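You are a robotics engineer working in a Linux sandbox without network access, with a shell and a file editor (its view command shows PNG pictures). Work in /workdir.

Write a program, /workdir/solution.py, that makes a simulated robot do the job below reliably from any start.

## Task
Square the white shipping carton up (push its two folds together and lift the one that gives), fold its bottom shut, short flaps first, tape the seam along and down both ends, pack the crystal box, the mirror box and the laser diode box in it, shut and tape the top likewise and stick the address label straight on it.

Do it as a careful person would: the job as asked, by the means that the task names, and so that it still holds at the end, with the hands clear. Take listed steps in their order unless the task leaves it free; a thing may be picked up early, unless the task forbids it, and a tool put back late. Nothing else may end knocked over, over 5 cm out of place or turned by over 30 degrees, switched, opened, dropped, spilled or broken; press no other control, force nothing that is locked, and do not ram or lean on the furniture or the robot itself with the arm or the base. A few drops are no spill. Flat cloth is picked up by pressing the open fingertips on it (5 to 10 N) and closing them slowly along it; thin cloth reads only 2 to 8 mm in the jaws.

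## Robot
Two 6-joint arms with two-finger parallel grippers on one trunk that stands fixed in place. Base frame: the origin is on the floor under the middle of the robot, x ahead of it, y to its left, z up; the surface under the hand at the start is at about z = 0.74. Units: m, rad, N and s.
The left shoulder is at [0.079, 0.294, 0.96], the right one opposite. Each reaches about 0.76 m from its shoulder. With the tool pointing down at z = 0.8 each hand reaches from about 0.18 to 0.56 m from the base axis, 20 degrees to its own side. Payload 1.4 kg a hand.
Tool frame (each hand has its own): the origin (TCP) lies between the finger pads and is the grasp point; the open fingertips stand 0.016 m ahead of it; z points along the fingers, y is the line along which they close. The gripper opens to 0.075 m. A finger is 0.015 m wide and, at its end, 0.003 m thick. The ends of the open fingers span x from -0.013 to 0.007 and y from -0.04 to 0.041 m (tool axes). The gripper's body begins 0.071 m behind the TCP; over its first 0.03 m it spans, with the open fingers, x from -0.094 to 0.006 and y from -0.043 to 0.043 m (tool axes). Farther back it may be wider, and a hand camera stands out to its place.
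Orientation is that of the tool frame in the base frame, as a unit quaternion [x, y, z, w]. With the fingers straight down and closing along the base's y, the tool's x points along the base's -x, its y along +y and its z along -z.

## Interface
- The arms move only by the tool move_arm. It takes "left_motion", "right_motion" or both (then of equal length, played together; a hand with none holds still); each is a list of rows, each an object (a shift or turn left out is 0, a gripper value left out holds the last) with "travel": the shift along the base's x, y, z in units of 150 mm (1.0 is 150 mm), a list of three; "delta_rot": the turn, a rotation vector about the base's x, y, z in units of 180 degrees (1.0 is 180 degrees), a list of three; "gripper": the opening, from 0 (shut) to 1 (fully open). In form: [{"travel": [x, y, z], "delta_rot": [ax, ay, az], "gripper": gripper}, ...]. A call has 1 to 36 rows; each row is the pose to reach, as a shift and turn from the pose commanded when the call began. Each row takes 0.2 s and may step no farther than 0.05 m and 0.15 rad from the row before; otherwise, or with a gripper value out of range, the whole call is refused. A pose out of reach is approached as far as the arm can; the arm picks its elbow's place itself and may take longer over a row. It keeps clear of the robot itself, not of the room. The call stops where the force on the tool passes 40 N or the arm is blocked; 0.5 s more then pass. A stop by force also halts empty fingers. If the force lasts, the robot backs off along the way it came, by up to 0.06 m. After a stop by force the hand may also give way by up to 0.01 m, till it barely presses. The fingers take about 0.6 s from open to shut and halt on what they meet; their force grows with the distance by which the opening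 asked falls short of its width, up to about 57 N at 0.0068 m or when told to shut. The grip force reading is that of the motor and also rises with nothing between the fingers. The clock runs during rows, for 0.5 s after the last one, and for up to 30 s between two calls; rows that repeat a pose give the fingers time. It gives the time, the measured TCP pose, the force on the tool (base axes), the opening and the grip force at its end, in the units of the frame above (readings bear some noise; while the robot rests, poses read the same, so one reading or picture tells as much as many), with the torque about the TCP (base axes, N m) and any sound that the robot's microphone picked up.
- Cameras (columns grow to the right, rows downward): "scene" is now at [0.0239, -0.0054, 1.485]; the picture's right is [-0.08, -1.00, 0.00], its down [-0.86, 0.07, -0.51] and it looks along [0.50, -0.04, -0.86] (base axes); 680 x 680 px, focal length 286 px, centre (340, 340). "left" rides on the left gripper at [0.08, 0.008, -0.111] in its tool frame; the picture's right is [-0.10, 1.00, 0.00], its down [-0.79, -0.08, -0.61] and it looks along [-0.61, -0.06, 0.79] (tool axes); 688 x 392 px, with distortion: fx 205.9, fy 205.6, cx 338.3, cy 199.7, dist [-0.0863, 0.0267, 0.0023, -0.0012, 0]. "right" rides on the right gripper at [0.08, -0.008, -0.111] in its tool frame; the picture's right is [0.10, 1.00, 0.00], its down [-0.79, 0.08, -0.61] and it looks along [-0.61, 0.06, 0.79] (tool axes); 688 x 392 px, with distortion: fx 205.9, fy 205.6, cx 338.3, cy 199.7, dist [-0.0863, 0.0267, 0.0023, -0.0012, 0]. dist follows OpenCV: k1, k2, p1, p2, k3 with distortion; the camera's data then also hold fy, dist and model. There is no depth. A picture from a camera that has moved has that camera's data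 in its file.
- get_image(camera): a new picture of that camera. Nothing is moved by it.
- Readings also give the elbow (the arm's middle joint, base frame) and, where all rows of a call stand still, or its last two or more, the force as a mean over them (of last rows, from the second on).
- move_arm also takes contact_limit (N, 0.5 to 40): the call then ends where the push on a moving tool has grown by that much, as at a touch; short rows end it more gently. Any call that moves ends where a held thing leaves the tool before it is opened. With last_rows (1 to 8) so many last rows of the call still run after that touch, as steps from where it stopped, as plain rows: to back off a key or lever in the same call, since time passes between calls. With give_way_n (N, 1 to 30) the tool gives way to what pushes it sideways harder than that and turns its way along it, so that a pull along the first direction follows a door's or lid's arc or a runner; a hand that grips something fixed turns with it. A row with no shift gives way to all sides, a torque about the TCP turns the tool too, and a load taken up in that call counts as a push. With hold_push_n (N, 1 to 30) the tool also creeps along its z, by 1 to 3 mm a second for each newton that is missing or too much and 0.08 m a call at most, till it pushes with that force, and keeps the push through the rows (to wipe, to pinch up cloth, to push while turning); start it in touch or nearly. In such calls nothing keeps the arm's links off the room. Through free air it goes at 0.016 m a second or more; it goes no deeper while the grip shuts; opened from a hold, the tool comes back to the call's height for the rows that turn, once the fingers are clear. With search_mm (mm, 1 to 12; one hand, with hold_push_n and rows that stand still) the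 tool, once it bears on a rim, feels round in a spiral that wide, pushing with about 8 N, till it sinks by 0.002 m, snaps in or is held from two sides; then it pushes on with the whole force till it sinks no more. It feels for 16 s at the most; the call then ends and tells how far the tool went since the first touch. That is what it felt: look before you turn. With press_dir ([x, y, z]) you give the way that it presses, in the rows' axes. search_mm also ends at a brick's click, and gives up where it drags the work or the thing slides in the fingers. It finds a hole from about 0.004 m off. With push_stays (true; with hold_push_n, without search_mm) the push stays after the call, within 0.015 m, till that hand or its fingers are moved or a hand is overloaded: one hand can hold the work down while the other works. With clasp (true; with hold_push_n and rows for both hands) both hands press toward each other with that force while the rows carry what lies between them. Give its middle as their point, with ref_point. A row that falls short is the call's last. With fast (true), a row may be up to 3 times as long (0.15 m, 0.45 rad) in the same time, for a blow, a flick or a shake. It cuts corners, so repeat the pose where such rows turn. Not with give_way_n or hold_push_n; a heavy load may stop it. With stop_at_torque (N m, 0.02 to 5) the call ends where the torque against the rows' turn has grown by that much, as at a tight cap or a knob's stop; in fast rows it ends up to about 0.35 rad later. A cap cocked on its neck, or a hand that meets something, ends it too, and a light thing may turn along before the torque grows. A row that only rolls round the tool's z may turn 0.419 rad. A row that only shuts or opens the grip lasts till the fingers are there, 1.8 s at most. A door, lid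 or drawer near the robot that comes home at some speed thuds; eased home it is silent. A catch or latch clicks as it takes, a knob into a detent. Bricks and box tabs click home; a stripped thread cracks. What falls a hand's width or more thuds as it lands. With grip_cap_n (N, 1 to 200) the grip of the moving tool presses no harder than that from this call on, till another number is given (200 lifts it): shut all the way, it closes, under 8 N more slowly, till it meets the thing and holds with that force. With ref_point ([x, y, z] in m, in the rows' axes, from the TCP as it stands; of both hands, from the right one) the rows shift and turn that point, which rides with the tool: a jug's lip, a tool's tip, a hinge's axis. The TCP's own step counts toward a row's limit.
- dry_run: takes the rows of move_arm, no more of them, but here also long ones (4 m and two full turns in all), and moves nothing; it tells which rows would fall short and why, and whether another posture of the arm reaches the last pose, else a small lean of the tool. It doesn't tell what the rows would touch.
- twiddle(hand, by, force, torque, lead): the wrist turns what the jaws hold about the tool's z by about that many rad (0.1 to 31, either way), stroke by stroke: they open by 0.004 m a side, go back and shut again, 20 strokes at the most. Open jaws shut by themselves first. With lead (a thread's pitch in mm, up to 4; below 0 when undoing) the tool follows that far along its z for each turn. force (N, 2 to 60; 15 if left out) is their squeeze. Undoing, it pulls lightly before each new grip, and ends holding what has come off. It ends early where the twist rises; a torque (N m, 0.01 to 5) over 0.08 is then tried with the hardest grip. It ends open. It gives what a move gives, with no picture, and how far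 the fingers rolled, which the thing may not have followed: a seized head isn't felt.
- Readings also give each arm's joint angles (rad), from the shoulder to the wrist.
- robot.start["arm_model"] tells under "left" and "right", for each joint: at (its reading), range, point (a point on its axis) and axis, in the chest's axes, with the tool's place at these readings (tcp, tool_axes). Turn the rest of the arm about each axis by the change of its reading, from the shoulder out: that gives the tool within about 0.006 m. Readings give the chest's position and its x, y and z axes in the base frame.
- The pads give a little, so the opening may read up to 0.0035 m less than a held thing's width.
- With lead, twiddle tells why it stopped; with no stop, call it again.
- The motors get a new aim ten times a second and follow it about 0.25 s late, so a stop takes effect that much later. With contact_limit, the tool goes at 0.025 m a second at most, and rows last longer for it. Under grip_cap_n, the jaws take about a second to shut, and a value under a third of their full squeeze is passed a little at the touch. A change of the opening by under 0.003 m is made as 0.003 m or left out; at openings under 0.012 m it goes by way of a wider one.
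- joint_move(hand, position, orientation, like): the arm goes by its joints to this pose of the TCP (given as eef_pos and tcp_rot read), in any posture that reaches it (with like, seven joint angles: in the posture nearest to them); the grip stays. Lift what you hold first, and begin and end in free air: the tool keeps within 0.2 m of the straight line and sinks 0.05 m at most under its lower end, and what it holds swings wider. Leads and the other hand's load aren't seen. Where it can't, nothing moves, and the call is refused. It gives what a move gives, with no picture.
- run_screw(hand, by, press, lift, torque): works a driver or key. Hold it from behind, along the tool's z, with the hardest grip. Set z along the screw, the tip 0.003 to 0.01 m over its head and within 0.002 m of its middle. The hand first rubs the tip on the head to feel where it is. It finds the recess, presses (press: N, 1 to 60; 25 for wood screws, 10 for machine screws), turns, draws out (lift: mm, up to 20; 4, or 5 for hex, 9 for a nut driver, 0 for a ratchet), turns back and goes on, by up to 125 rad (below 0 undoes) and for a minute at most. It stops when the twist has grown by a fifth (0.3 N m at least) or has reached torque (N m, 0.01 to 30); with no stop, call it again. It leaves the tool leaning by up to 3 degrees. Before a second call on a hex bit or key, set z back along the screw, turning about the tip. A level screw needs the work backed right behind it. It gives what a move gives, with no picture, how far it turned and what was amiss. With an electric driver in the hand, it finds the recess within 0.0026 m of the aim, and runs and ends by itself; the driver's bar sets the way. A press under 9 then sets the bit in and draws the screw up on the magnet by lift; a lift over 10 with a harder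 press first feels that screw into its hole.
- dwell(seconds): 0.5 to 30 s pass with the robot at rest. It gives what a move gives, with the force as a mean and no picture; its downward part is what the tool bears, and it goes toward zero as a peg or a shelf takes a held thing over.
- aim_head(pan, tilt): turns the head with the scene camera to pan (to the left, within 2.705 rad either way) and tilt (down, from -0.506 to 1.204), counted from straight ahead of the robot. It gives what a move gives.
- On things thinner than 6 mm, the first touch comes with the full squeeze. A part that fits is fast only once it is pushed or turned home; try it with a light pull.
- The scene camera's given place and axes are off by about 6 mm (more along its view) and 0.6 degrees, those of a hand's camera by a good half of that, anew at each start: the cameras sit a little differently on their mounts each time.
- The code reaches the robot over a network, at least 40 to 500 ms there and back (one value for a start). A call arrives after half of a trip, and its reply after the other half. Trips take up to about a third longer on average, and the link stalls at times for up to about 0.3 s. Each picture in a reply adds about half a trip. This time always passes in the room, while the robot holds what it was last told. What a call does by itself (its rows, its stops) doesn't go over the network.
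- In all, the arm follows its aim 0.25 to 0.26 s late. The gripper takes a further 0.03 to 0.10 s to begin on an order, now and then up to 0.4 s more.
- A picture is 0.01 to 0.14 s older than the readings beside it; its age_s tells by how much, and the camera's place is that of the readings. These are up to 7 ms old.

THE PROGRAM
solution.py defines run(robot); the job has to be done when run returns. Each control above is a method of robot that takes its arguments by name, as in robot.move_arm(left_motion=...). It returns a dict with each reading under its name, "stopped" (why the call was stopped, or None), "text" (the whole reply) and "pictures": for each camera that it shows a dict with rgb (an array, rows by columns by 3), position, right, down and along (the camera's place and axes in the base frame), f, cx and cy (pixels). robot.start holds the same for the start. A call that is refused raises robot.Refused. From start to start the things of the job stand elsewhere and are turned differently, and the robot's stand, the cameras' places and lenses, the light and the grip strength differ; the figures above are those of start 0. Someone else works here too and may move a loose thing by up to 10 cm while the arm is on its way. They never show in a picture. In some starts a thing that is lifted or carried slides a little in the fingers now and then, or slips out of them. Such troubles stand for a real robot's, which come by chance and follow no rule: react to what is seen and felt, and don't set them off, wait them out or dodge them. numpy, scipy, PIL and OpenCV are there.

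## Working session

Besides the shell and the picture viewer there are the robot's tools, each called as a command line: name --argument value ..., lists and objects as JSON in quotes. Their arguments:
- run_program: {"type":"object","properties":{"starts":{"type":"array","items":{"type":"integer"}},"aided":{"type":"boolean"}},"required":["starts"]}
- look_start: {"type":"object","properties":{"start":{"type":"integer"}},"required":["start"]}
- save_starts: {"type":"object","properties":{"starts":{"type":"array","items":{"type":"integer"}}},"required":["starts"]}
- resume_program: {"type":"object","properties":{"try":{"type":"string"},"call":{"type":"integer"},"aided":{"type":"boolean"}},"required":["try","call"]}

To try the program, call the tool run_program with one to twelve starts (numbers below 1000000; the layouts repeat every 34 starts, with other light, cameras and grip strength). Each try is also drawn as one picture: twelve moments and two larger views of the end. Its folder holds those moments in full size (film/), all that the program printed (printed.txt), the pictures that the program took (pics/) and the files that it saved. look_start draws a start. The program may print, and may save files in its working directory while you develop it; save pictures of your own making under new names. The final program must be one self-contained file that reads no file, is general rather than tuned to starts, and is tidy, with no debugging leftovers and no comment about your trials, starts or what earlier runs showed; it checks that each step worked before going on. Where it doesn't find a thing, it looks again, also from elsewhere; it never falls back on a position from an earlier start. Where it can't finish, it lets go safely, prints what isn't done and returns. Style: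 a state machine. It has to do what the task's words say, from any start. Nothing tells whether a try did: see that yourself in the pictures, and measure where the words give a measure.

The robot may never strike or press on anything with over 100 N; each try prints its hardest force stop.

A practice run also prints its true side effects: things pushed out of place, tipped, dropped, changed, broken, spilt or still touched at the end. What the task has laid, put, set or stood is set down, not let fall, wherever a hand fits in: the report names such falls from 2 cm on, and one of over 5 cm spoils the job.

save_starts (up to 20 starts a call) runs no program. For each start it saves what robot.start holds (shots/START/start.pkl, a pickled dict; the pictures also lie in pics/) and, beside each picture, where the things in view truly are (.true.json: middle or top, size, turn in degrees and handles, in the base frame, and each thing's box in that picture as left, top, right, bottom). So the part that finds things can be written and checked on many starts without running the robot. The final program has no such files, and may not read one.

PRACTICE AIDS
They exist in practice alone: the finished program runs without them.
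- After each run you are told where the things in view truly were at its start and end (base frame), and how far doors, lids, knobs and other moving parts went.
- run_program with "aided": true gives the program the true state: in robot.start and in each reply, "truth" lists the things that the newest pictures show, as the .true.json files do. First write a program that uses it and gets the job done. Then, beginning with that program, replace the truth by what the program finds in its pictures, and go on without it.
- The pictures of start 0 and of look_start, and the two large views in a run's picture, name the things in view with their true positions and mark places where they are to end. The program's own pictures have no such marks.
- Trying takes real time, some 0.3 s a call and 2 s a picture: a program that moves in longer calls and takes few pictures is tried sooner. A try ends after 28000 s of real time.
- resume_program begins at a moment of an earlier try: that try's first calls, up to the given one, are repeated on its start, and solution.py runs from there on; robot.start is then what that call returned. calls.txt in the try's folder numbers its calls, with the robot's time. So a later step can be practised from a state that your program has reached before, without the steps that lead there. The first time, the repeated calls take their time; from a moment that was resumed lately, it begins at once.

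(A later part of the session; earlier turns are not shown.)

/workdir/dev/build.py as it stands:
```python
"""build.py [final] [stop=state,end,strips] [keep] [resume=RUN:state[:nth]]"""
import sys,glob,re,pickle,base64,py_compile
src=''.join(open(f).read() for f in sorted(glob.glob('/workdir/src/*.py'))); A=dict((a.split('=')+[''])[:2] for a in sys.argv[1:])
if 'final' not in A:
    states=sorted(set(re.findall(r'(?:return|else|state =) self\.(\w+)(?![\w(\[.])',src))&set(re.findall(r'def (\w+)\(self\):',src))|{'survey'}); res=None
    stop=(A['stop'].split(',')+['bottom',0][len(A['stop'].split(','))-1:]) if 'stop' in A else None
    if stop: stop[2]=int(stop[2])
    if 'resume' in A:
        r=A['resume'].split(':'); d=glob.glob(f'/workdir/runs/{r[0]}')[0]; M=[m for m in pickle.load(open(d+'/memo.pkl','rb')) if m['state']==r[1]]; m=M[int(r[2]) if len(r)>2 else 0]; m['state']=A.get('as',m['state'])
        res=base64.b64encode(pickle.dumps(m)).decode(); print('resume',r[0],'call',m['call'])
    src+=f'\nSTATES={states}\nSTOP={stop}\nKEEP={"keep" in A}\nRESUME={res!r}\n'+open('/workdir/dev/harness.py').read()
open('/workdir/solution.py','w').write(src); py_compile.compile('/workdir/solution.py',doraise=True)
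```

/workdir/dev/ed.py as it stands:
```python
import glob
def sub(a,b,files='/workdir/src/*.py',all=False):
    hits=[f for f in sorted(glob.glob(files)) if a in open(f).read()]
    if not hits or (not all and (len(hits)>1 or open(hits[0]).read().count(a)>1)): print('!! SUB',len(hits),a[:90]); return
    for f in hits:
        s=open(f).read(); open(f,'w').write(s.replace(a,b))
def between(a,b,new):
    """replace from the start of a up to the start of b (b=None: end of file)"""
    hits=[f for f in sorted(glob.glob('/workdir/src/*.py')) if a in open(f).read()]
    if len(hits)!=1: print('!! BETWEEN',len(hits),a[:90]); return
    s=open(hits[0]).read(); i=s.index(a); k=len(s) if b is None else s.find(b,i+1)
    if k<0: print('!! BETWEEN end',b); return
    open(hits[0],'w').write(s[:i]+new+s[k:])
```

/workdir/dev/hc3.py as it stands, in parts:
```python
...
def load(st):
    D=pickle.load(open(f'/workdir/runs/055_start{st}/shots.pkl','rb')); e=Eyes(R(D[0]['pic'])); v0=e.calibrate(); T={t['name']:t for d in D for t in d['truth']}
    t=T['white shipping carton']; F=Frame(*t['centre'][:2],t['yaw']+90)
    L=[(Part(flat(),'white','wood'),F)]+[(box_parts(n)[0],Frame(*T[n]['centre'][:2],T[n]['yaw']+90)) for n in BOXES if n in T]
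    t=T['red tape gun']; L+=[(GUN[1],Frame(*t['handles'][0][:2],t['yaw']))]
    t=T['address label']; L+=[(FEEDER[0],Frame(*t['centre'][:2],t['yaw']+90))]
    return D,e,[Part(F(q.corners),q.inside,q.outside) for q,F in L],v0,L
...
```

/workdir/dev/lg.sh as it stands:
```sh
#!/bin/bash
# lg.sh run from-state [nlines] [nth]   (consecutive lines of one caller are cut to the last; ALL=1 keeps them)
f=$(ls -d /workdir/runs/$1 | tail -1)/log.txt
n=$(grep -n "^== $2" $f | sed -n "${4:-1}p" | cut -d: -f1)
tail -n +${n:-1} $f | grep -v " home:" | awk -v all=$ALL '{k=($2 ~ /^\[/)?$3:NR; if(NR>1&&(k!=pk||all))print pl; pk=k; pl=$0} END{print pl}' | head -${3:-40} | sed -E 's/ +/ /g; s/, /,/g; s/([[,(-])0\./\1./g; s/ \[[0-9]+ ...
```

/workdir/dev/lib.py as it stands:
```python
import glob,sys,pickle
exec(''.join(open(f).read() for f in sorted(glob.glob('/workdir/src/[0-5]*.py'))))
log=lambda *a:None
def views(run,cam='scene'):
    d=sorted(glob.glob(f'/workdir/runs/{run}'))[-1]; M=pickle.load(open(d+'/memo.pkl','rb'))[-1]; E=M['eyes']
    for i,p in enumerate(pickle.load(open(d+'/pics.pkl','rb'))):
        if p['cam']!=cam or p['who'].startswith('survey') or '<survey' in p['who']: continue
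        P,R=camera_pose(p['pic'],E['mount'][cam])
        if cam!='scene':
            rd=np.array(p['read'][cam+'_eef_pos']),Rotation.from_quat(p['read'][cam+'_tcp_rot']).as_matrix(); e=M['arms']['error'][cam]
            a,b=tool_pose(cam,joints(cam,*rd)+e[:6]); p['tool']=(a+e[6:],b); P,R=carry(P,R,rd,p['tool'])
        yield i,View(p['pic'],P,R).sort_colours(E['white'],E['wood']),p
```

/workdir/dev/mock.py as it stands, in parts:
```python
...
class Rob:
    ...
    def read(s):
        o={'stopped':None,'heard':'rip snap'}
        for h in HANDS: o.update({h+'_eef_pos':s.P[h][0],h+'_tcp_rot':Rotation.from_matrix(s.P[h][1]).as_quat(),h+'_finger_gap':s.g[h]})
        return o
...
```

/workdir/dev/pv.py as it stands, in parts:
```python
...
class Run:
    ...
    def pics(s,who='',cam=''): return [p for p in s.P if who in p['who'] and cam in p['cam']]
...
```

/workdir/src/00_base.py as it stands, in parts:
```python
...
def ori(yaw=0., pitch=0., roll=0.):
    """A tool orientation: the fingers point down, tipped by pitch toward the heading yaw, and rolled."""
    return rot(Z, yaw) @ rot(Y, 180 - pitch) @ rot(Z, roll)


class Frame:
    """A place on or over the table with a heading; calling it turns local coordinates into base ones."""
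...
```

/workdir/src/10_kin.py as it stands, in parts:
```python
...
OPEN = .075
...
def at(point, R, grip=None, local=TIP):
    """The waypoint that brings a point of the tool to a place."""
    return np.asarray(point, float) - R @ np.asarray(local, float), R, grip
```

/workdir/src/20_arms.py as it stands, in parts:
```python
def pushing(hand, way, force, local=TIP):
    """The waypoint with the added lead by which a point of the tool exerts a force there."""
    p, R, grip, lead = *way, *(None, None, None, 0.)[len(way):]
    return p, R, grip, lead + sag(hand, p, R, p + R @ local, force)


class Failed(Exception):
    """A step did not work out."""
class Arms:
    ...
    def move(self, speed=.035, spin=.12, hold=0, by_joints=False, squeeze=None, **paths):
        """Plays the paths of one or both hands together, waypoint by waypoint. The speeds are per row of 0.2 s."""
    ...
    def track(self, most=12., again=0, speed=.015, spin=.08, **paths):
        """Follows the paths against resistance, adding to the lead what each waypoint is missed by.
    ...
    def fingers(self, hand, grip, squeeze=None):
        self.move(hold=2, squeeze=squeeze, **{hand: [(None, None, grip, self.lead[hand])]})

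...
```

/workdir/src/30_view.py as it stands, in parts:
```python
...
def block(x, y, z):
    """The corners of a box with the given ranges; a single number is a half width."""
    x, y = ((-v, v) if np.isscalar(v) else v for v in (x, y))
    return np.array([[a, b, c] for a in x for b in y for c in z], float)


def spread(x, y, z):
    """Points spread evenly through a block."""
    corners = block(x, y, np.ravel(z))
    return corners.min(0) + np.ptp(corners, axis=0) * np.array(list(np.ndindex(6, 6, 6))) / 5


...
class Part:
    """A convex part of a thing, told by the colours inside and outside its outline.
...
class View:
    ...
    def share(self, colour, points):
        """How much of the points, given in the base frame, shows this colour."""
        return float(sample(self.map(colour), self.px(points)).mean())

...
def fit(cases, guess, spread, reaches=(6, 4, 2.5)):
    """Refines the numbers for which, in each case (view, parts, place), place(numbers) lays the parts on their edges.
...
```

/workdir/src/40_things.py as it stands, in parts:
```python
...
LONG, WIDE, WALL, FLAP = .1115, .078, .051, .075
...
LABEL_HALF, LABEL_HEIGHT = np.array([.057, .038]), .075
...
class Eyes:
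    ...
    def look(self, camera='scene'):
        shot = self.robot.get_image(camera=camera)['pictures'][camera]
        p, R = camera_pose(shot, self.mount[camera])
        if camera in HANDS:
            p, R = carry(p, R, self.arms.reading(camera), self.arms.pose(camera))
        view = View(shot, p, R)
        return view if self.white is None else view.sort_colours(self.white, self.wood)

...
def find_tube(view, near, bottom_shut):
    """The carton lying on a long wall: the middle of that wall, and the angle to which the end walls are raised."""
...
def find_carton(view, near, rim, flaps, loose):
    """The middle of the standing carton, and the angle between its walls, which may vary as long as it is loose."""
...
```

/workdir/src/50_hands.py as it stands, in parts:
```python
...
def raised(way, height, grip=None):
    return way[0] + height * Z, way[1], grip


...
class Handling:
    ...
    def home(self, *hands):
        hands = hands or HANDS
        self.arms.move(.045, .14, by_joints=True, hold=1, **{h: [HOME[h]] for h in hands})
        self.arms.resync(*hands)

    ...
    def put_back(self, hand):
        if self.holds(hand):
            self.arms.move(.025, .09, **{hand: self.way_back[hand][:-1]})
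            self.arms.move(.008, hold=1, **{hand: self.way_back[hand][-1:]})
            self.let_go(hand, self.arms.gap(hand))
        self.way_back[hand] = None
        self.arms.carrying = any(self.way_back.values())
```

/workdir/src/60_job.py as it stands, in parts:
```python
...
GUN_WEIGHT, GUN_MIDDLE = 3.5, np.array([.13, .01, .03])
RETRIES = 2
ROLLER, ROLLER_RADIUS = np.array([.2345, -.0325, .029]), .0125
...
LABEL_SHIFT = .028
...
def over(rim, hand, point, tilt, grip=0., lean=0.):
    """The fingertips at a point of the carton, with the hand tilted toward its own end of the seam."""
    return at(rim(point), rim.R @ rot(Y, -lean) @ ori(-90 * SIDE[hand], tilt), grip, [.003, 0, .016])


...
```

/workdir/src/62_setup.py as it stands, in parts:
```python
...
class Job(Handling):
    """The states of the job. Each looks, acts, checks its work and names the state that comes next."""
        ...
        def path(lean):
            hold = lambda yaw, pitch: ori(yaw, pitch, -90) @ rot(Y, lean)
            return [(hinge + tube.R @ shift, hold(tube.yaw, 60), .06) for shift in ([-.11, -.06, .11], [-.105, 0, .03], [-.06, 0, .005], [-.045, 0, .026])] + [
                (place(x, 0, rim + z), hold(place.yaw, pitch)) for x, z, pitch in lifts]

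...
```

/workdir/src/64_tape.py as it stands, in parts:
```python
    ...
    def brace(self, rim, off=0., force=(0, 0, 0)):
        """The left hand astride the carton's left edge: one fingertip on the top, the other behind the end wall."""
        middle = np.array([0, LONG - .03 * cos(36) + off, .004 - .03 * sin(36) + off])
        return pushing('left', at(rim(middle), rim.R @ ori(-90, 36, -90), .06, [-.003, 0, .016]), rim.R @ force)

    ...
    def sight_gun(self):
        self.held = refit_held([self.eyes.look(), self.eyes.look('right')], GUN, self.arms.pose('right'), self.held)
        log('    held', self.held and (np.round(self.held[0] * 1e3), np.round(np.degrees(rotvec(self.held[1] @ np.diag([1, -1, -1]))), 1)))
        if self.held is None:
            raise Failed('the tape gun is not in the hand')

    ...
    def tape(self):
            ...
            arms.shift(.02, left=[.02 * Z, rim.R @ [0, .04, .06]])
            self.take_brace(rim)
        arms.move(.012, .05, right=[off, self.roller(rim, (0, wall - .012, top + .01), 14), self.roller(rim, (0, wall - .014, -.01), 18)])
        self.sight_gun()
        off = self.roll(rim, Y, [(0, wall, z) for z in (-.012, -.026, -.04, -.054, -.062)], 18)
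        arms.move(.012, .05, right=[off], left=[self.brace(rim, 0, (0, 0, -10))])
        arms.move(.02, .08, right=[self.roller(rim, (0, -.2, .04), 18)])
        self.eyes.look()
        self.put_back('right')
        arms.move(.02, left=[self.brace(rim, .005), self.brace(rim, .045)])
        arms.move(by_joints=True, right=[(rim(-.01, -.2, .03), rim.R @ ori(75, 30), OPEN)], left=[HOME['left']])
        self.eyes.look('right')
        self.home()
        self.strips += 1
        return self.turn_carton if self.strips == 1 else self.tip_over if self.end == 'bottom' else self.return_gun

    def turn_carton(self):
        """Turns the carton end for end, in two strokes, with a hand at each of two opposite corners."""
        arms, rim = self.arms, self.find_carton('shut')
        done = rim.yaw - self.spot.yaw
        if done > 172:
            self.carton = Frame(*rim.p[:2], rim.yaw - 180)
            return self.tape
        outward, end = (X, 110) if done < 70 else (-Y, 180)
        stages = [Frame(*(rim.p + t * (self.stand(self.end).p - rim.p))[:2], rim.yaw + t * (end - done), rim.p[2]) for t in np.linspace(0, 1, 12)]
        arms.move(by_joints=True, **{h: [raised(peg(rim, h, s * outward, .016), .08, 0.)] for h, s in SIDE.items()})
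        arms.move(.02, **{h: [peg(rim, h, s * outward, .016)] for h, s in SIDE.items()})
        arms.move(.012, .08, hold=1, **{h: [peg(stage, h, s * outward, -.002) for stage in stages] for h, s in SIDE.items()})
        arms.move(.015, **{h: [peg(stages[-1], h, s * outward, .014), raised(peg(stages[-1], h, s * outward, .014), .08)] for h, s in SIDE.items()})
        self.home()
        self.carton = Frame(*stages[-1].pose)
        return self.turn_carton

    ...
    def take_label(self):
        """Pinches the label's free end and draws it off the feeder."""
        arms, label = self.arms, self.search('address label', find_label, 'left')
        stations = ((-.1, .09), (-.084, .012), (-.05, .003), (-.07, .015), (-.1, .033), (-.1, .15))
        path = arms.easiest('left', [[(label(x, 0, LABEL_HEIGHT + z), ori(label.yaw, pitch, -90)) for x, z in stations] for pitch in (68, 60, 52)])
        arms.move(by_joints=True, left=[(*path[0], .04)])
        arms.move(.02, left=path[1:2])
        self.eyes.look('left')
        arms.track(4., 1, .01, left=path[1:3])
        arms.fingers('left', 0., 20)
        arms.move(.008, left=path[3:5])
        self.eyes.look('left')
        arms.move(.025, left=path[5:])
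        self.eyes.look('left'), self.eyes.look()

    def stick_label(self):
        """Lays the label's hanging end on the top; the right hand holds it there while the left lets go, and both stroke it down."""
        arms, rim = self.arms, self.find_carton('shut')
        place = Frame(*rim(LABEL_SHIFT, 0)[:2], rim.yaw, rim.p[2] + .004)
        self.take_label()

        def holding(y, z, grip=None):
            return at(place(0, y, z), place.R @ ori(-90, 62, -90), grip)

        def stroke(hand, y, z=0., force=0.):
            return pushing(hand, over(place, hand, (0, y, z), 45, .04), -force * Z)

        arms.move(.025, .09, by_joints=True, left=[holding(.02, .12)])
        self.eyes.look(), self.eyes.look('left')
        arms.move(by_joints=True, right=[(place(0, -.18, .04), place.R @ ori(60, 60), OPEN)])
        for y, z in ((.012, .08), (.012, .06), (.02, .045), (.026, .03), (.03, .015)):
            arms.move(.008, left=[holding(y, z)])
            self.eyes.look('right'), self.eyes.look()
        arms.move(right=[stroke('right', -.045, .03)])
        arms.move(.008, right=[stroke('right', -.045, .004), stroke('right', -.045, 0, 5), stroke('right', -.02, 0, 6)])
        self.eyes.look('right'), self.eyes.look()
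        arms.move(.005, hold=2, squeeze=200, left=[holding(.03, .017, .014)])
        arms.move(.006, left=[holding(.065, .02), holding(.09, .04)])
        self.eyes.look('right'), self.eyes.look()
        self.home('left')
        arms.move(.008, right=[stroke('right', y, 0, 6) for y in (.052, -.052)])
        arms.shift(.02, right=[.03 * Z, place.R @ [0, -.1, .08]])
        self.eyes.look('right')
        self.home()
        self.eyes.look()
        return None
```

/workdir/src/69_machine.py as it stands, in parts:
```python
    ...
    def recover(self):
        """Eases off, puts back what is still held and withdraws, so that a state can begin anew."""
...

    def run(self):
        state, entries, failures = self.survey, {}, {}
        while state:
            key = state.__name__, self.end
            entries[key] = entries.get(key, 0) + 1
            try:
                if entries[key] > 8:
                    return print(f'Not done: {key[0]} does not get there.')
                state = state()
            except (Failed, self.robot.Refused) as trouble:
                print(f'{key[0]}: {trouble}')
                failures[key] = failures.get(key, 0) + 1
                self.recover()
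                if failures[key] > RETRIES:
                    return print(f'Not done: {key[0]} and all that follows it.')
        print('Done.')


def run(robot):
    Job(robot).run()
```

```bash
cd /workdir; dev/lg.sh '090*' fold_short 70 | sed 's/ w90 bab=90 leb=90 rib=90 frb=90//'
```

```text
== fold_short_flaps top call 377 t 789 | 
 ? find_carton 0.103 up False ('(.401,-.072,-.3)',90.0) T(.246,-.071,180.0)
 379 :1091 l e[1,0,2] F[0,-1,-1] g50 r e[1,-2,1] F[0,1,-1] g50 m19 | C[.323,-.071,.792] y90 t90
 380 :1092 l e[-2,1,0] F[1,-1,-1] g50 r e[2,0,2] F[0,1,-1] g50 | C[.323,-.071,.792] y90 t90
 381 :1093 l e[2,-2,6] F[1,-6,-2] g50 r e[-2,6,4] F[0,5,-1] g50 m13 | C[.347,-.135,.792] y90 t90
 382 :1094 l e[0,-1,-1] F[0,1,1] g50 r e[-1,2,-3] F[0,-1,1] g50 m2 | C[.347,-.136,.792] y90 t90
 ? find_carton 0.103 up False ('(.424,-.133,-.2)',90.0) T(.270,-.136,180.0)
 385 :1233 l e[-1,2,1] F[0,0,0] g0 r e[0,0,1] F[0,0,-1] g0 m12 | C[.347,-.136,.792] y90 t90
 386 :1234 l e[0,1,1] F[0,0,0] g0 r e[1,-2,2] F[0,1,-1] g0 | C[.347,-.136,.792] y90 t90
 396 :1235 l e[1,-10,4] F[0,0,-4] g0 r e[-1,7,0] F[0,2,-2] g0 | C[.345,-.127,.792] y90 t90 rit=92
 397 :1238 l e[-1,-1,-3] F[0,0,1] g0 r e[-1,2,-3] F[0,-1,2] g0 m12 | C[.345,-.127,.792] y90 t90 rit=46
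 398 :1233 l e[-1,0,-2] F[0,0,1] g0 r e[0,-1,-1] F[0,0,1] g0 | C[.345,-.127,.792] y90 t90 rit=46
 399 :1234 l e[-1,1,2] F[0,-1,-1] g0 r e[-2,0,-1] F[0,0,0] g0 | C[.345,-.127,.792] y90 t90 rit=46
 409 :1235 l e[1,-1,1] F[1,-3,-5] g0 r e[1,8,4] F[0,0,-4] g0 | C[.346,-.127,.792] y89 t90 let=93 rit=46
 410 :1238 l e[-2,1,-4] F[0,1,1] g0 r e[0,1,-3] F[0,0,1] g0 | C[.346,-.127,.792] y89 t90 let=49 rit=46
== fold_long_flaps top call 411 t 853 | C[.346,-.127,.792] y89 t90 let=49 rit=46
 ? find_carton 0.103 long ones up False ('(.422,-.126,-.4)',90.0) T(.270,-.126,179.0)
 413 :1262 l e[-1,2,1] F[0,0,0] g0 r e[1,-2,0] F[0,0,0] g0 | C[.346,-.127,.792] y89 t90 let=49 rit=46
 414 :1263 r e[1,-1,-3] F[0,0,1] g0 | C[.346,-.127,.792] y89 t90 let=49 rit=46
 418 :1264 l e[4,-6,5] F[0,0,-5] g0 r e[0,2,4] F[0,1,-2] g0 | C[.346,-.127,.792] y89 t90 let=70 rit=91
 421 :1266 r e[0,1,0] F[-1,2,-2] g0 m16 | C[.346,-.127,.792] y89 t90 let=99 rit=91
 422 :1267 l e[0,0,-2] F[0,0,1] g0 | C[.346,-.127,.792] y89 t90 let=99 rit=85
 431 :1268 l e[-1,1,2] F[0,-1,-1] g3 | C[.344,-.127,.792] y90 t90 rz0.793 bat=46 let=99 rit=86
 432 :1269 l e[0,2,1] F[2,-2,-4] g3 | C[.344,-.127,.792] y91 t90 bat=52 let=99 rit=87
 433 :1270 r e[-1,1,-4] F[0,-1,1] g0 | C[.344,-.127,.792] y91 t90 bat=52 let=87 rit=87
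 434 :1271 r e[0,-2,0] F[0,1,0] g0 | C[.344,-.127,.792] y91 t90 bat=52 let=87 rit=87
 435 :1219 l e[-1,1,-1] F[1,-1,-3] g3 m-0 | C[.345,-.127,.792] y90 t90 bat=74 let=89 rit=89
 436 :1273 r e[6,-5,-2] F[-1,1,-4] g0 | C[.345,-.127,.792] y90 t90 bat=75 let=89 rit=89
 437 :1274 l e[-1,1,-3] F[0,0,0] g28 m4 | C[.345,-.127,.792] y90 t90 bat=75 let=89 rit=89
 438 :1275 l e[0,0,-1] F[0,0,0] g28 m0 | C[.345,-.127,.792] y90 t90 bat=75 let=89 rit=89
 439 :1219 r e[6,-7,-3] F[-1,0,-9] g0 | C[.345,-.127,.792] y90 t90 bat=90 let=90 rit=90
 440 :1277 l e[-1,0,-4] F[-1,1,1] g50 | C[.345,-.127,.792] y90 t90 bat=90 let=90 rit=90
 449 :1278 l e[1,0,1] F[0,-1,0] g3 m14 | C[.346,-.126,.792] y89 t90 bat=90 let=90 rit=90 frt=44
 454 :1279 l e[2,0,-1] F[-1,0,0] g3 m16 | C[.345,-.127,.792] y90 t90 bat=90 let=90 rit=90 frt=39
 455 :1280 l e[-3,0,-3] F[-1,0,0] g40 m16 | C[.345,-.127,.792] y90 t90 bat=90 let=90 rit=90 frt=35
 456 :1281 l e[1,-2,2] F[0,1,0] g40 m9 | C[.345,-.127,.792] y90 t90 bat=90 let=90 rit=90 frt=35
 457 :1282 l e[0,1,3] F[0,-1,-1] g0 | C[.345,-.127,.792] y90 t90 bat=90 let=90 rit=90 frt=35
 458 :1219 l e[-11,-2,7] F[1,-1,-7] g0 | C[.345,-.127,.792] y90 t90 bat=90 let=90 rit=90 frt=80
 459 :1284 l e[0,-2,-2] F[0,1,1] g0 r e[1,1,-1] F[0,-1,1] g0 m17 | C[.345,-.127,.792] y90 t90 bat=50 let=87 rit=87 frt=41
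== tape top call 460 t 957 | C[.345,-.127,.792] y90 t90 bat=50 let=87 rit=87 frt=41
 ? find_carton 0.103 loose False ('(.423,-.126,-.5)',90.0) T(.268,-.127,180.0)
 462 :1310 l e[-1,3,0] F[0,-1,-1] g0 r e[0,-1,1] F[0,0,0] g0 | C[.345,-.127,.792] y90 t90 bat=50 let=87 rit=87 frt=41
 463 :1311 l e[1,0,4] F[0,-1,-1] g0 r e[1,-1,2] F[0,0,-1] g0 | C[.345,-.127,.792] y90 t90 bat=50 let=87 rit=87 frt=41
 464 :1219 l e[-5,6,-4] F[0,-1,-7] g0 r e[-4,-6,-2] F[0,1,-7] g0 | C[.345,-.127,.792] y90 t90 bat=90 let=90 rit=90 frt=90
 465 :1314 l e[-8,10,-5] a5 F[1,-2,-10] g40 | C[.346,-.126,.792] y89 t90 bat=90 let=90 rit=90 frt=89
 466 :1315 r e[-1,1,0] F[0,0,0] g0 m12 | C[.346,-.126,.792] y89 t90 bat=90 let=90 rit=90 frt=89
 ? find_gun (.390,-.456,248.2) T(.270,-.125,179.0)
 469 :816 r e[-3,0,1] F[0,0,0] g75 | C[.346,-.126,.792] y89 t90 bat=90 let=90 rit=90 frt=89
 470 :817 r e[1,0,2] F[0,0,-1] g75 | C[.346,-.126,.792] y89 t90 bat=90 let=90 rit=90 frt=89
 ? refine (.390,-.459,247.9) T(.270,-.125,179.0)
 472 :822 r e[1,1,2] F[0,0,-1] g52 | C[.346,-.126,.792] y89 t90 bat=90 let=90 rit=90 frt=89
 473 :823 r e[2,1,2] F[0,0,-1] g22 | C[.346,-.126,.792] y89 t90 bat=90 let=90 rit=90 frt=89
 ? find_carton 0.103 shut False ('(.423,-.125,-1.0)',90.0) T(.270,-.125,179.0)
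 475 :1365 r e[-4,-2,-3] F[0,-1,6] g22 H[88,-16,0] gf54 | C[.346,-.126,.792] y89 t90 bat=90 let=90 rit=90 frt=89
 476 :1367 r e[1,1,2] F[-1,0,3] g22 H[87,-14,-7] gf54 | C[.346,-.126,.792] y89 t90 bat=90 let=90 rit=90 frt=89
 held (array([-4.,2.,22.]),array([-1.1,1.1,.4]))
 479 :1344 r e[0,0,1] F[-1,0,3] g22 H[86,-14,-6] gf54 | C[.346,-.126,.792] y89 t90 bat=90 let=90 rit=90 frt=89
 roll [ 0. 16. 28.] 0 [4. 4. 2.] -12.0 [-4. -4. -2.] 
 480 :1344 r e[3,1,4] F[-5,0,4] g22 H[87,-12,-7] gf54 | C[.346,-.126,.792] y89 t90 bat=90 let=90 rit=90 frt=89
 roll [ 0. 16. 28.] 0 [3. 2. 3.] -12.0 [-7. -6. -5.] 
 481 :1344 r e[1,1,-10] F[-5,0,3] g22 H[86,-12,-7] gf54 | C[.346,-.126,.792] y89 t90 bat=90 let=90 rit=90 frt=89
 roll [ 0. 16. 28.] 1.5 [-12. -10. 0.] 4.0 [ 0. -. -5.] 
 482 :1344 r e[1,-1,3] F[-1,0,1] g22 H[86,-12,-6] gf54 | C[.346,-.126,.792] y89 t90 bat=90 let=90 rit=90 frt=90
 roll [ 0. 16. 13.] 2 [ 3. -. 0.] 5.0 [-2. 0. -5.] 
 483 :1344 r e[2,0,3] F[-3,0,0] g22 H[85,-13,-5] gf53 rip | C[.346,-.126,.792] y89 t90 bat=90 let=90 rit=90 frt=90
 roll [ 0. 16. 11.] 3.5 [1. 0. 0.] 7.0 [-3. -. -5.] rip
 484 :1344 r e[1,0,4] F[-2,0,-3] g22 H[84,-13,-5] gf54 | C[.346,-.126,.792] y89 t90 bat=90 let=90 rit=90 frt=90
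 roll [ 0. 16. 10.] 5.5 [ 0. -1. 0.] 8.0 [-3. 0. -5.] 
 485 :1344 r e[1,4,4] F[-2,-1,-3] g22 H[84,-11,-5] gf54 rip | C[.346,-.126,.792] y89 t90 bat=90 let=90 rit=90 frt=90
 roll [. 0. 9.] 5.5 [-. 7. 0.] 8.0 [-3. -4. -5.] rip
```

```bash
cd /workdir; grep -n "^==\|^!!" runs/090_start20/log.txt | cut -c1-110; cat runs/090_start20/printed.txt; ALL=1 dev/lg.sh '090*' stick_label 45; cat > dev/t.py <<'EOF'
exec(open('/workdir/dev/lib.py').read())
P=pickle.load(open('runs/090_start20/pics.pkl','rb'))
for i,p in enumerate(P):
    if 'label' in p['who']: print(i,p['cam'],p['who'][:18],end='; ')
EOF
python3 dev/t.py
```

```text
1:== fold_short_flaps top call 377 t 789 | 
36:== fold_long_flaps top call 411 t 853 | C[0.346, -0.127, 0.792] y89 t90 w90 bab=90 leb=90 rib=90 frb=90 let
86:== tape top call 460 t 957 | C[0.345, -0.127, 0.792] y90 t90 w90 bab=90 leb=90 rib=90 frb=90 bat=50 let=87 
164:== turn_carton top call 518 t 1074 | C[0.346, -0.124, 0.792] y89 t90 w90 bab=90 leb=90 rib=90 frb=90 bat=9
171:== turn_carton top call 524 t 1095 | C[0.451, -0.211, 0.792] y-164 t90 w90 bab=90 leb=90 rib=90 frb=90 bat
178:== turn_carton top call 530 t 1113 | C[0.513, -0.145, 0.792] y-94 t90 w90 bab=90 leb=90 rib=90 frb=90 bat=
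180:== tape top call 531 t 1113 | C[0.513, -0.145, 0.792] y-94 t90 w90 bab=90 leb=90 rib=90 frb=90 bat=90 let=
251:== return_gun top call 582 t 1208 | C[0.513, -0.141, 0.792] y-94 t90 w90 bab=90 leb=90 rib=90 frb=90 bat=9
266:== return_gun top call 596 t 1235 | C[0.513, -0.141, 0.792] y-94 t90 w90 bab=90 leb=90 rib=90 frb=90 bat=9
268:== stick_label top call 597 t 1235 | C[0.513, -0.141, 0.792] y-94 t90 w90 bab=90 leb=90 rib=90 frb=90 bat=
Done.
== stick_label top call 597 t 1235 | C[.513,-.141,.792] y-94 t90 w90 bab=90 leb=90 rib=90 frb=90 bat=90 let=90 rit=90 frt=90
 ? find_carton 0.103 shut False ('(.437,-.133,-4.3)',90.0) T(.589,-.146,-4.0)
 ? find_label (.580,.125,345.2) T(.589,-.146,-4.0)
 600 :1480 l e[0,2,2] F[2,-1,-1] g40 | L[.578,.125,.815] y-105.0 C[.513,-.141,.792
 601 :1481 l e[0,2,1] F[2,-1,-1] g40 m16 | L[.578,.125,.815] y-105.0 C[.513,-.141,.792
 603 :1483 l e[0,2,1] F[2,-1,-1] g40 m16 | L[.578,.125,.815] y-105.0 C[.513,-.141,.792
 604 :1483 l e[0,-1,2] F[2,-1,-1] g40 | L[.578,.125,.815] y-105.0 C[.513,-.141,.792
 605 :1483 l e[0,0,0] F[2,-1,-1] g40 | L[.578,.125,.815] y-105.0 C[.513,-.141,.792
 606 :1484 l e[2,-1,3] F[1,-1,-1] g0 | L[.58,.125,.822] y-105.0 C[.513,-.141,.792
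 607 :1485 l e[-1,0,-2] F[0,0,0] g0 m18 | L[.526,.138,.833] y-105.0 t20 C[.513,-.141,.792
 609 :1487 l e[-1,1,-3] F[1,0,0] g0 | L[.518,.14,.938] y-105.0 t31 C[.513,-.141,.792
 612 :1502 l e[1,1,2] F[0,-1,0] g0 | L[.463,-.138,.949] y176.0 t40 C[.513,-.141,.792
 615 :1504 r e[-1,-1,0] F[0,0,0] g75 | L[.463,-.137,.948] y176.0 t42 C[.513,-.141,.792
 616 :1506 l e[0,2,5] F[0,-1,-1] g0 | L[.462,-.144,.911] y176.0 t42 C[.513,-.141,.792
 619 :1506 l e[1,1,5] F[0,-1,-1] g0 | L[.462,-.145,.891] y176.0 t42 C[.513,-.141,.792
 622 :1506 l e[0,-1,5] F[0,0,-1] g0 | L[.461,-.142,.878] y176.0 t38 C[.513,-.141,.792
 625 :1506 l e[0,-2,4] F[0,0,0] g0 | L[.461,-.142,.871] y176.0 t28 C[.513,-.141,.792
 628 :1506 l e[0,-1,4] F[0,0,-1] g0 | L[.462,-.14,.863] y176.0 t18 C[.513,-.141,.792
 631 :1508 r e[0,1,1] F[0,0,0] g40 | L[.462,-.14,.863] y176.0 t18 C[.513,-.141,.792
 632 :1509 r e[-3,-22,-1] a5 F[1,5,-10] g40 | L[.462,-.139,.863] y176.0 t27 C[.513,-.141,.792
 635 :1511 l e[0,-1,2] F[0,0,0] g14 | L[.462,-.137,.86] y176.0 t18 C[.513,-.14,.792]
 636 :1512 l e[-1,0,-5] F[0,1,1] g14 | L[.463,-.133,.846] y176.0 t4 C[.514,-.138,.792
 640 :1515 r e[0,6,-2] F[0,-2,-4] g40 | L[.463,-.132,.846] y175.0 t2 C[.514,-.139,.792
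 641 :1516 r e[0,1,0] F[0,0,0] g40 m12 | L[.463,-.132,.845] y175.0 C[.514,-.14,.792]
END C[.514,-.14,.792] y-95 t90 w90 bab=90 leb=90 rib=90 frb=90 bat=90 let=90 rit=90 frt=90 {'left': [-.1,1.5,-.3,-.2,2.5,4.5,1.3,-8.4,6.9],'right': [-.2,-.8,1.2,.4,-.2,-1
32 scene search:799<take_la; 33 left take_label:1482<st; 34 left take_label:1486<st; 35 left take_label:1488<st; 36 scene take_label:1488<st; 37 scene stick_label:1503; 38 left stick_label:1503; 39 right stick_label:1507; 40 scene stick_label:1507; 41 right stick_label:1507; 42 scene stick_label:1507; 43 right stick_label:1507; 44 scene stick_label:1507; 45 right stick_label:1507; 46 scene stick_label:1507; 47 right stick_label:1507; 48 scene stick_label:1507; 49 right stick_label:1510; 50 scene stick_label:1510; 51 right stick_label:1513; 52 scene stick_label:1513; 53 right stick_label:1517; 54 scene stick_label:1519; 
```

```bash
cd /workdir; cat > dev/t.py <<'EOF'
exec(open('/workdir/dev/lib.py').read())
P=pickle.load(open('runs/090_start20/pics.pkl','rb'))
def crop(i):
    p=P[i]; a=np.array(p['pic']['rgb'])
    return cv2.resize(a[235:333,270:442],None,fx=2.67,fy=2.67,interpolation=cv2.INTER_CUBIC)[:260,:458] if p['cam']=='scene' else cv2.resize(a,(458,260),interpolation=cv2.INTER_AREA)
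im=np.vstack([np.hstack([crop(i) for i in r]) for r in ((33,35,38),(47,49,50),(51,53,54))])
cv2.imwrite('pics/t.png',im[...,::-1])
EOF
python3 dev/t.py
```

```text
(no output)
```

View /workdir/pics/t.png

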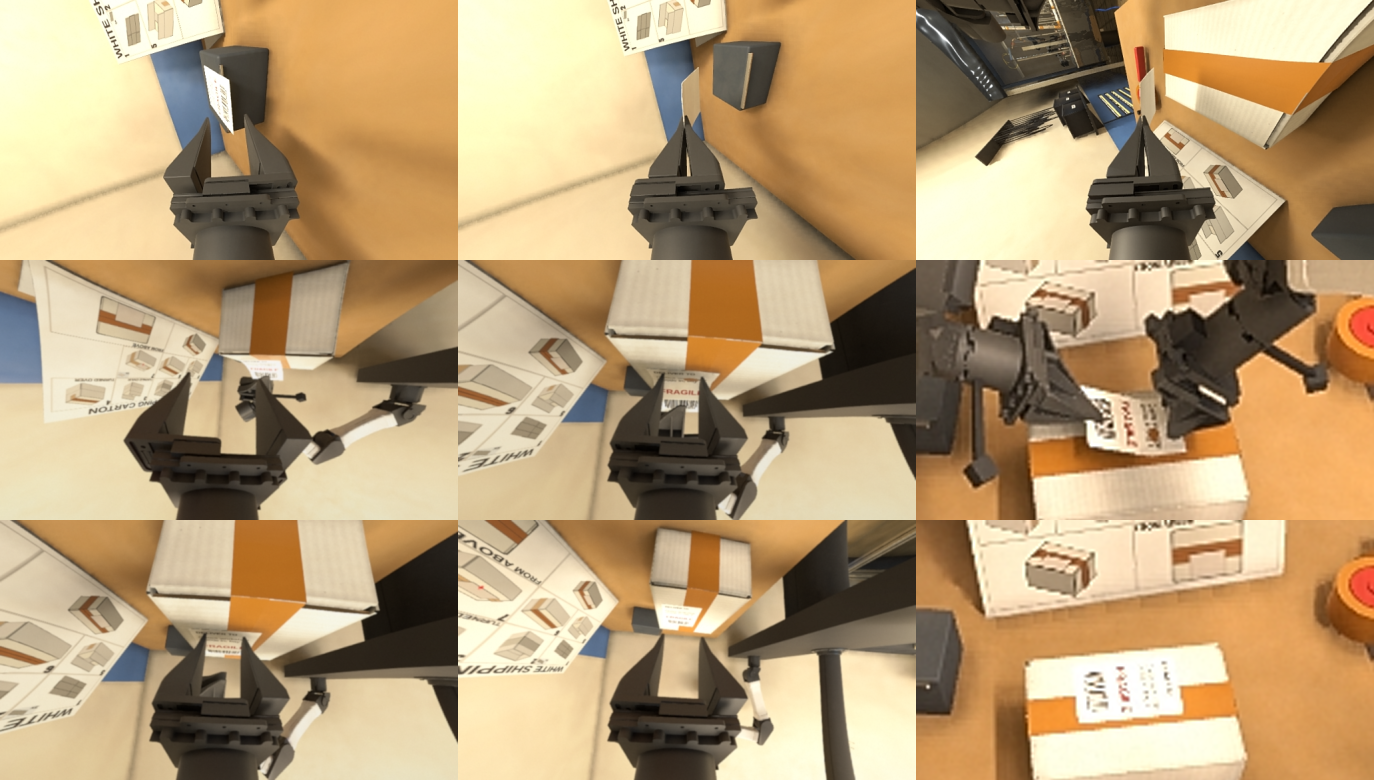

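```bash
cd /workdir; python3 - <<'EOF'
import sys; sys.path.insert(0,'dev')
from ed import *
between('''        self.eyes.look()
        self.put_back('right')''', '    def turn_carton(self):', '''        self.put_back('right')
        arms.move(.02, left=[self.brace(rim, .005), self.brace(rim, .045)])
        self.home()
        return self.check_tape

    def check_tape(self):
        """Looks for the strip on the seam's right half and on the end wall below it."""
        rim = self.find_carton('loose')
        seam = self.eyes.look().share('tape', rim(spread(.008, (-.1, -.005), .004)))
        self.arms.move(by_joints=True, hold=1, right=[(rim(-.01, -.2, .03), rim.R @ ori(75, 30), OPEN)])
        wall = self.eyes.look('right').share('tape', rim(spread(.008, (-LONG, -LONG), (-.035, -.008))))
        self.home('right')
        log('    taped', seam, wall)
        if min(seam, wall) < .75:
            return self.tape
        self.strips += 1
        return self.turn_carton if self.strips == 1 else self.tip_over if self.end == 'bottom' else self.return_gun

''')
sub('''        self.home()
        self.end, self.strips = 'top', 0
        return self.stand_up
''','''        self.home()
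        return self.check_tipped

    def check_tipped(self):
        if find_tube(self.eyes.look(), self.spot, True) is None:
            return self.tip_over
        self.end, self.strips = 'top', 0
        return self.stand_up
''')
between("        arms.move(.02, left=path[1:2])\n", None, '''        arms.move(.02, left=path[1:2])
        arms.track(4., 1, .01, left=path[1:3])
        arms.fingers('left', 0., 20)
        arms.move(.008, left=path[3:5])
        arms.move(.025, left=path[5:])
        if self.eyes.look('left').share('white', label(spread((-.015, .045), .028, LABEL_HEIGHT))) > .5:
            raise Failed('the label is still on the feeder')

    def stick_label(self):
        """Lays the label's hanging end on the top; the right hand holds it there while the left lets go, and strokes it down."""
        arms = self.arms
        self.find_carton('shut')
        self.take_label()
        place = self.label_place(self.find_carton('shut'))

        def holding(y, z, grip=None):
            return at(place(0, y, z), place.R @ ori(-90, 62, -90), grip)

        def stroking(y, z, grip=None, force=0.):
            return pushing('right', over(place, 'right', (0, y, z), 45, grip), -force * Z)

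        arms.move(.025, .09, by_joints=True, left=[holding(.012, .11)], right=[stroking(-.13, .06, .04)])
        arms.move(.008, hold=1, left=[holding(y, z) for y, z in ((.012, .06), (.02, .045), (.026, .03), (.03, .015))])
        arms.move(.02, right=[stroking(-.045, .03)])
        arms.move(.008, hold=1, right=[stroking(-.045, .004), stroking(-.04, 0, force=7)])
        arms.move(.005, hold=2, squeeze=200, left=[holding(.03, .017, .014)])
        arms.move(.006, left=[holding(.065, .02), holding(.09, .04)])
        self.home('left')
        arms.move(.012, right=[stroking(-.04, .02)])
        for grip in (.016, .052):
            arms.move(.02, right=[stroking(.05, .03, grip)])
            arms.move(.008, right=[stroking(.05, .003), stroking(.05, 0, force=7), stroking(-.06, 0, force=7), stroking(-.06, .02)])
        arms.move(right=[stroking(-.13, .07)])
        self.home('right')
        return self.check_label

    @staticmethod
    def label_place(rim):
        return Frame(*rim(LABEL_SHIFT, 0)[:2], rim.yaw, rim.p[2] + .004)

    def check_label(self):
        """The label shows where it covers the tape, and its edge there tells whether it is straight."""
        place, view = self.label_place(self.find_carton('shut')), self.eyes.look()
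        if view.share('tape', place(spread((-.028, -.012), .035, 0))) > .4:
            return self.stick_label
        edge = [Part(block(*LABEL_HALF[::-1], (0,)), 'white', 'tape')]
        askew = fit([(view, edge, lambda v: Frame(*v, place.p[2]))], place.pose, [.015, .015, 8])[0][2] - place.yaw
        log('    askew', askew)
        if abs(askew) > 7:
            print(f'Not done: the label is askew by {abs(askew):.0f} degrees.')
        return None
''')
between("    def run(self):", None, '''    def run(self):
        checks = {self.square_up: self.check_square, self.stand_up: self.check_standing, self.tape: self.check_tape,
                  self.tip_over: self.check_tipped, self.pack: self.check_packing, self.stick_label: self.check_label}
        state, entries, failures = self.survey, {}, {}
        while state:
            key = state.__name__, self.end
            entries[key] = entries.get(key, 0) + 1
            if entries[key] > MOST_ENTRIES or failures.get(key, 0) > MOST_FAILURES:
                return print(f'Not done: {key[0]} ({self.end}) and all that follows it.')
            try:
                state = state()
            except (Failed, self.robot.Refused) as trouble:
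                print(f'{key[0]}: {trouble}')
                failures[key] = failures.get(key, 0) + 1
                self.recover()
                state = checks.get(state, state)
        print('The job is at its end.')


def run(robot):
    Job(robot).run()
''')
sub("RETRIES = 2","MOST_ENTRIES, MOST_FAILURES = 8, 3")
EOF
cat > dev/t.py <<'EOF'
exec(open('/workdir/dev/lib.py').read())
label=Frame(.58,.125,345.2)
for i,v,p in views('090*','left'):
    if i in (33,35): print(i,v.share('white', label(spread((-.015, .045), .028, LABEL_HEIGHT))))
for i,v,p in views('090*'):
    if i in (32,54):
        rim=find_carton(v,Frame(.43,-.14,0),.103,'shut',False)[0].raised(.103); print(rim.pose,find_carton(v,Frame(.43,-.14,0),.103,'loose',False)[0].pose); place=Frame(*rim(.028, 0)[:2], rim.yaw, rim.p[2] + .004)
        edge = [Part(block(*LABEL_HALF[::-1], (0,)), 'white', 'tape')]
        print(v.share('tape', rim(spread(.008, (-.1, -.005), .004))),v.share('tape', place(spread((-.028, -.012), .035, 0))),fit([(v, edge, lambda v: Frame(*v, place.p[2]))], place.pose, [.015, .015, 8]),place.pose)
EOF
python3 dev/t.py; python3 dev/build.py; cat > dev/sum.sh <<'EOF'
#!/bin/bash
# sum.sh RUNPREFIX : one line of states per start
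for d in /workdir/runs/$1*; do echo "## $(basename $d): $(grep '^==\|^!!' $d/log.txt | sed -E 's/^== ([a-z_]+) .*/\1/; s/^!! [a-z_]+ (Failed)?/!!/' | sed -E 's/check_/c_/; s/fold_short_flaps/short/; s/fold_long_flaps/long/; s/turn_carton/turn/' | cut -c1-70 | uniq -c | awk '{c=$1; $1=""; printf "%s%s", $0, (c>1?"x"c:"")}' | sed 's/survey make_room turn_gun slide_flatx2 square_up/START/; s/tape c_tape turnx3 tape c_tape/TAPED/g; s/tip_over c_tipped stand_up c_standing/TIPPED/; s/pack c_packing pack c_packing pack c_packing/PACKED/; s/return_gunx2 stick_label c_label/FINISHED/')"; grep -h "taped\|askew" $d/log.txt | awk '{printf "%s %.2f %.2f; ", $1,$2,$3} END{print ""}'; done
EOF
chmod +x dev/sum.sh
```

```text
33 0.8836445212364197
35 0.024038061499595642
[ 0.4368865  -0.13309163 -4.32285794] [ 0.43779867 -0.13331211 -4.24751644]
1.0 0.9858059287071228 (array([ 0.47191073, -0.13572304, -4.19230483]), np.float64(0.27586206896551724)) [ 0.46480684 -0.13520217 -4.32285794]
[ 0.43781995 -0.13063706 -5.29262989] [ 0.43879856 -0.13082965 -5.13321087]
0.5 0.0 (array([ 0.45948101, -0.13099209, -4.81977436]), np.float64(0.5)) [ 0.46570057 -0.13321985 -5.29262989]
```

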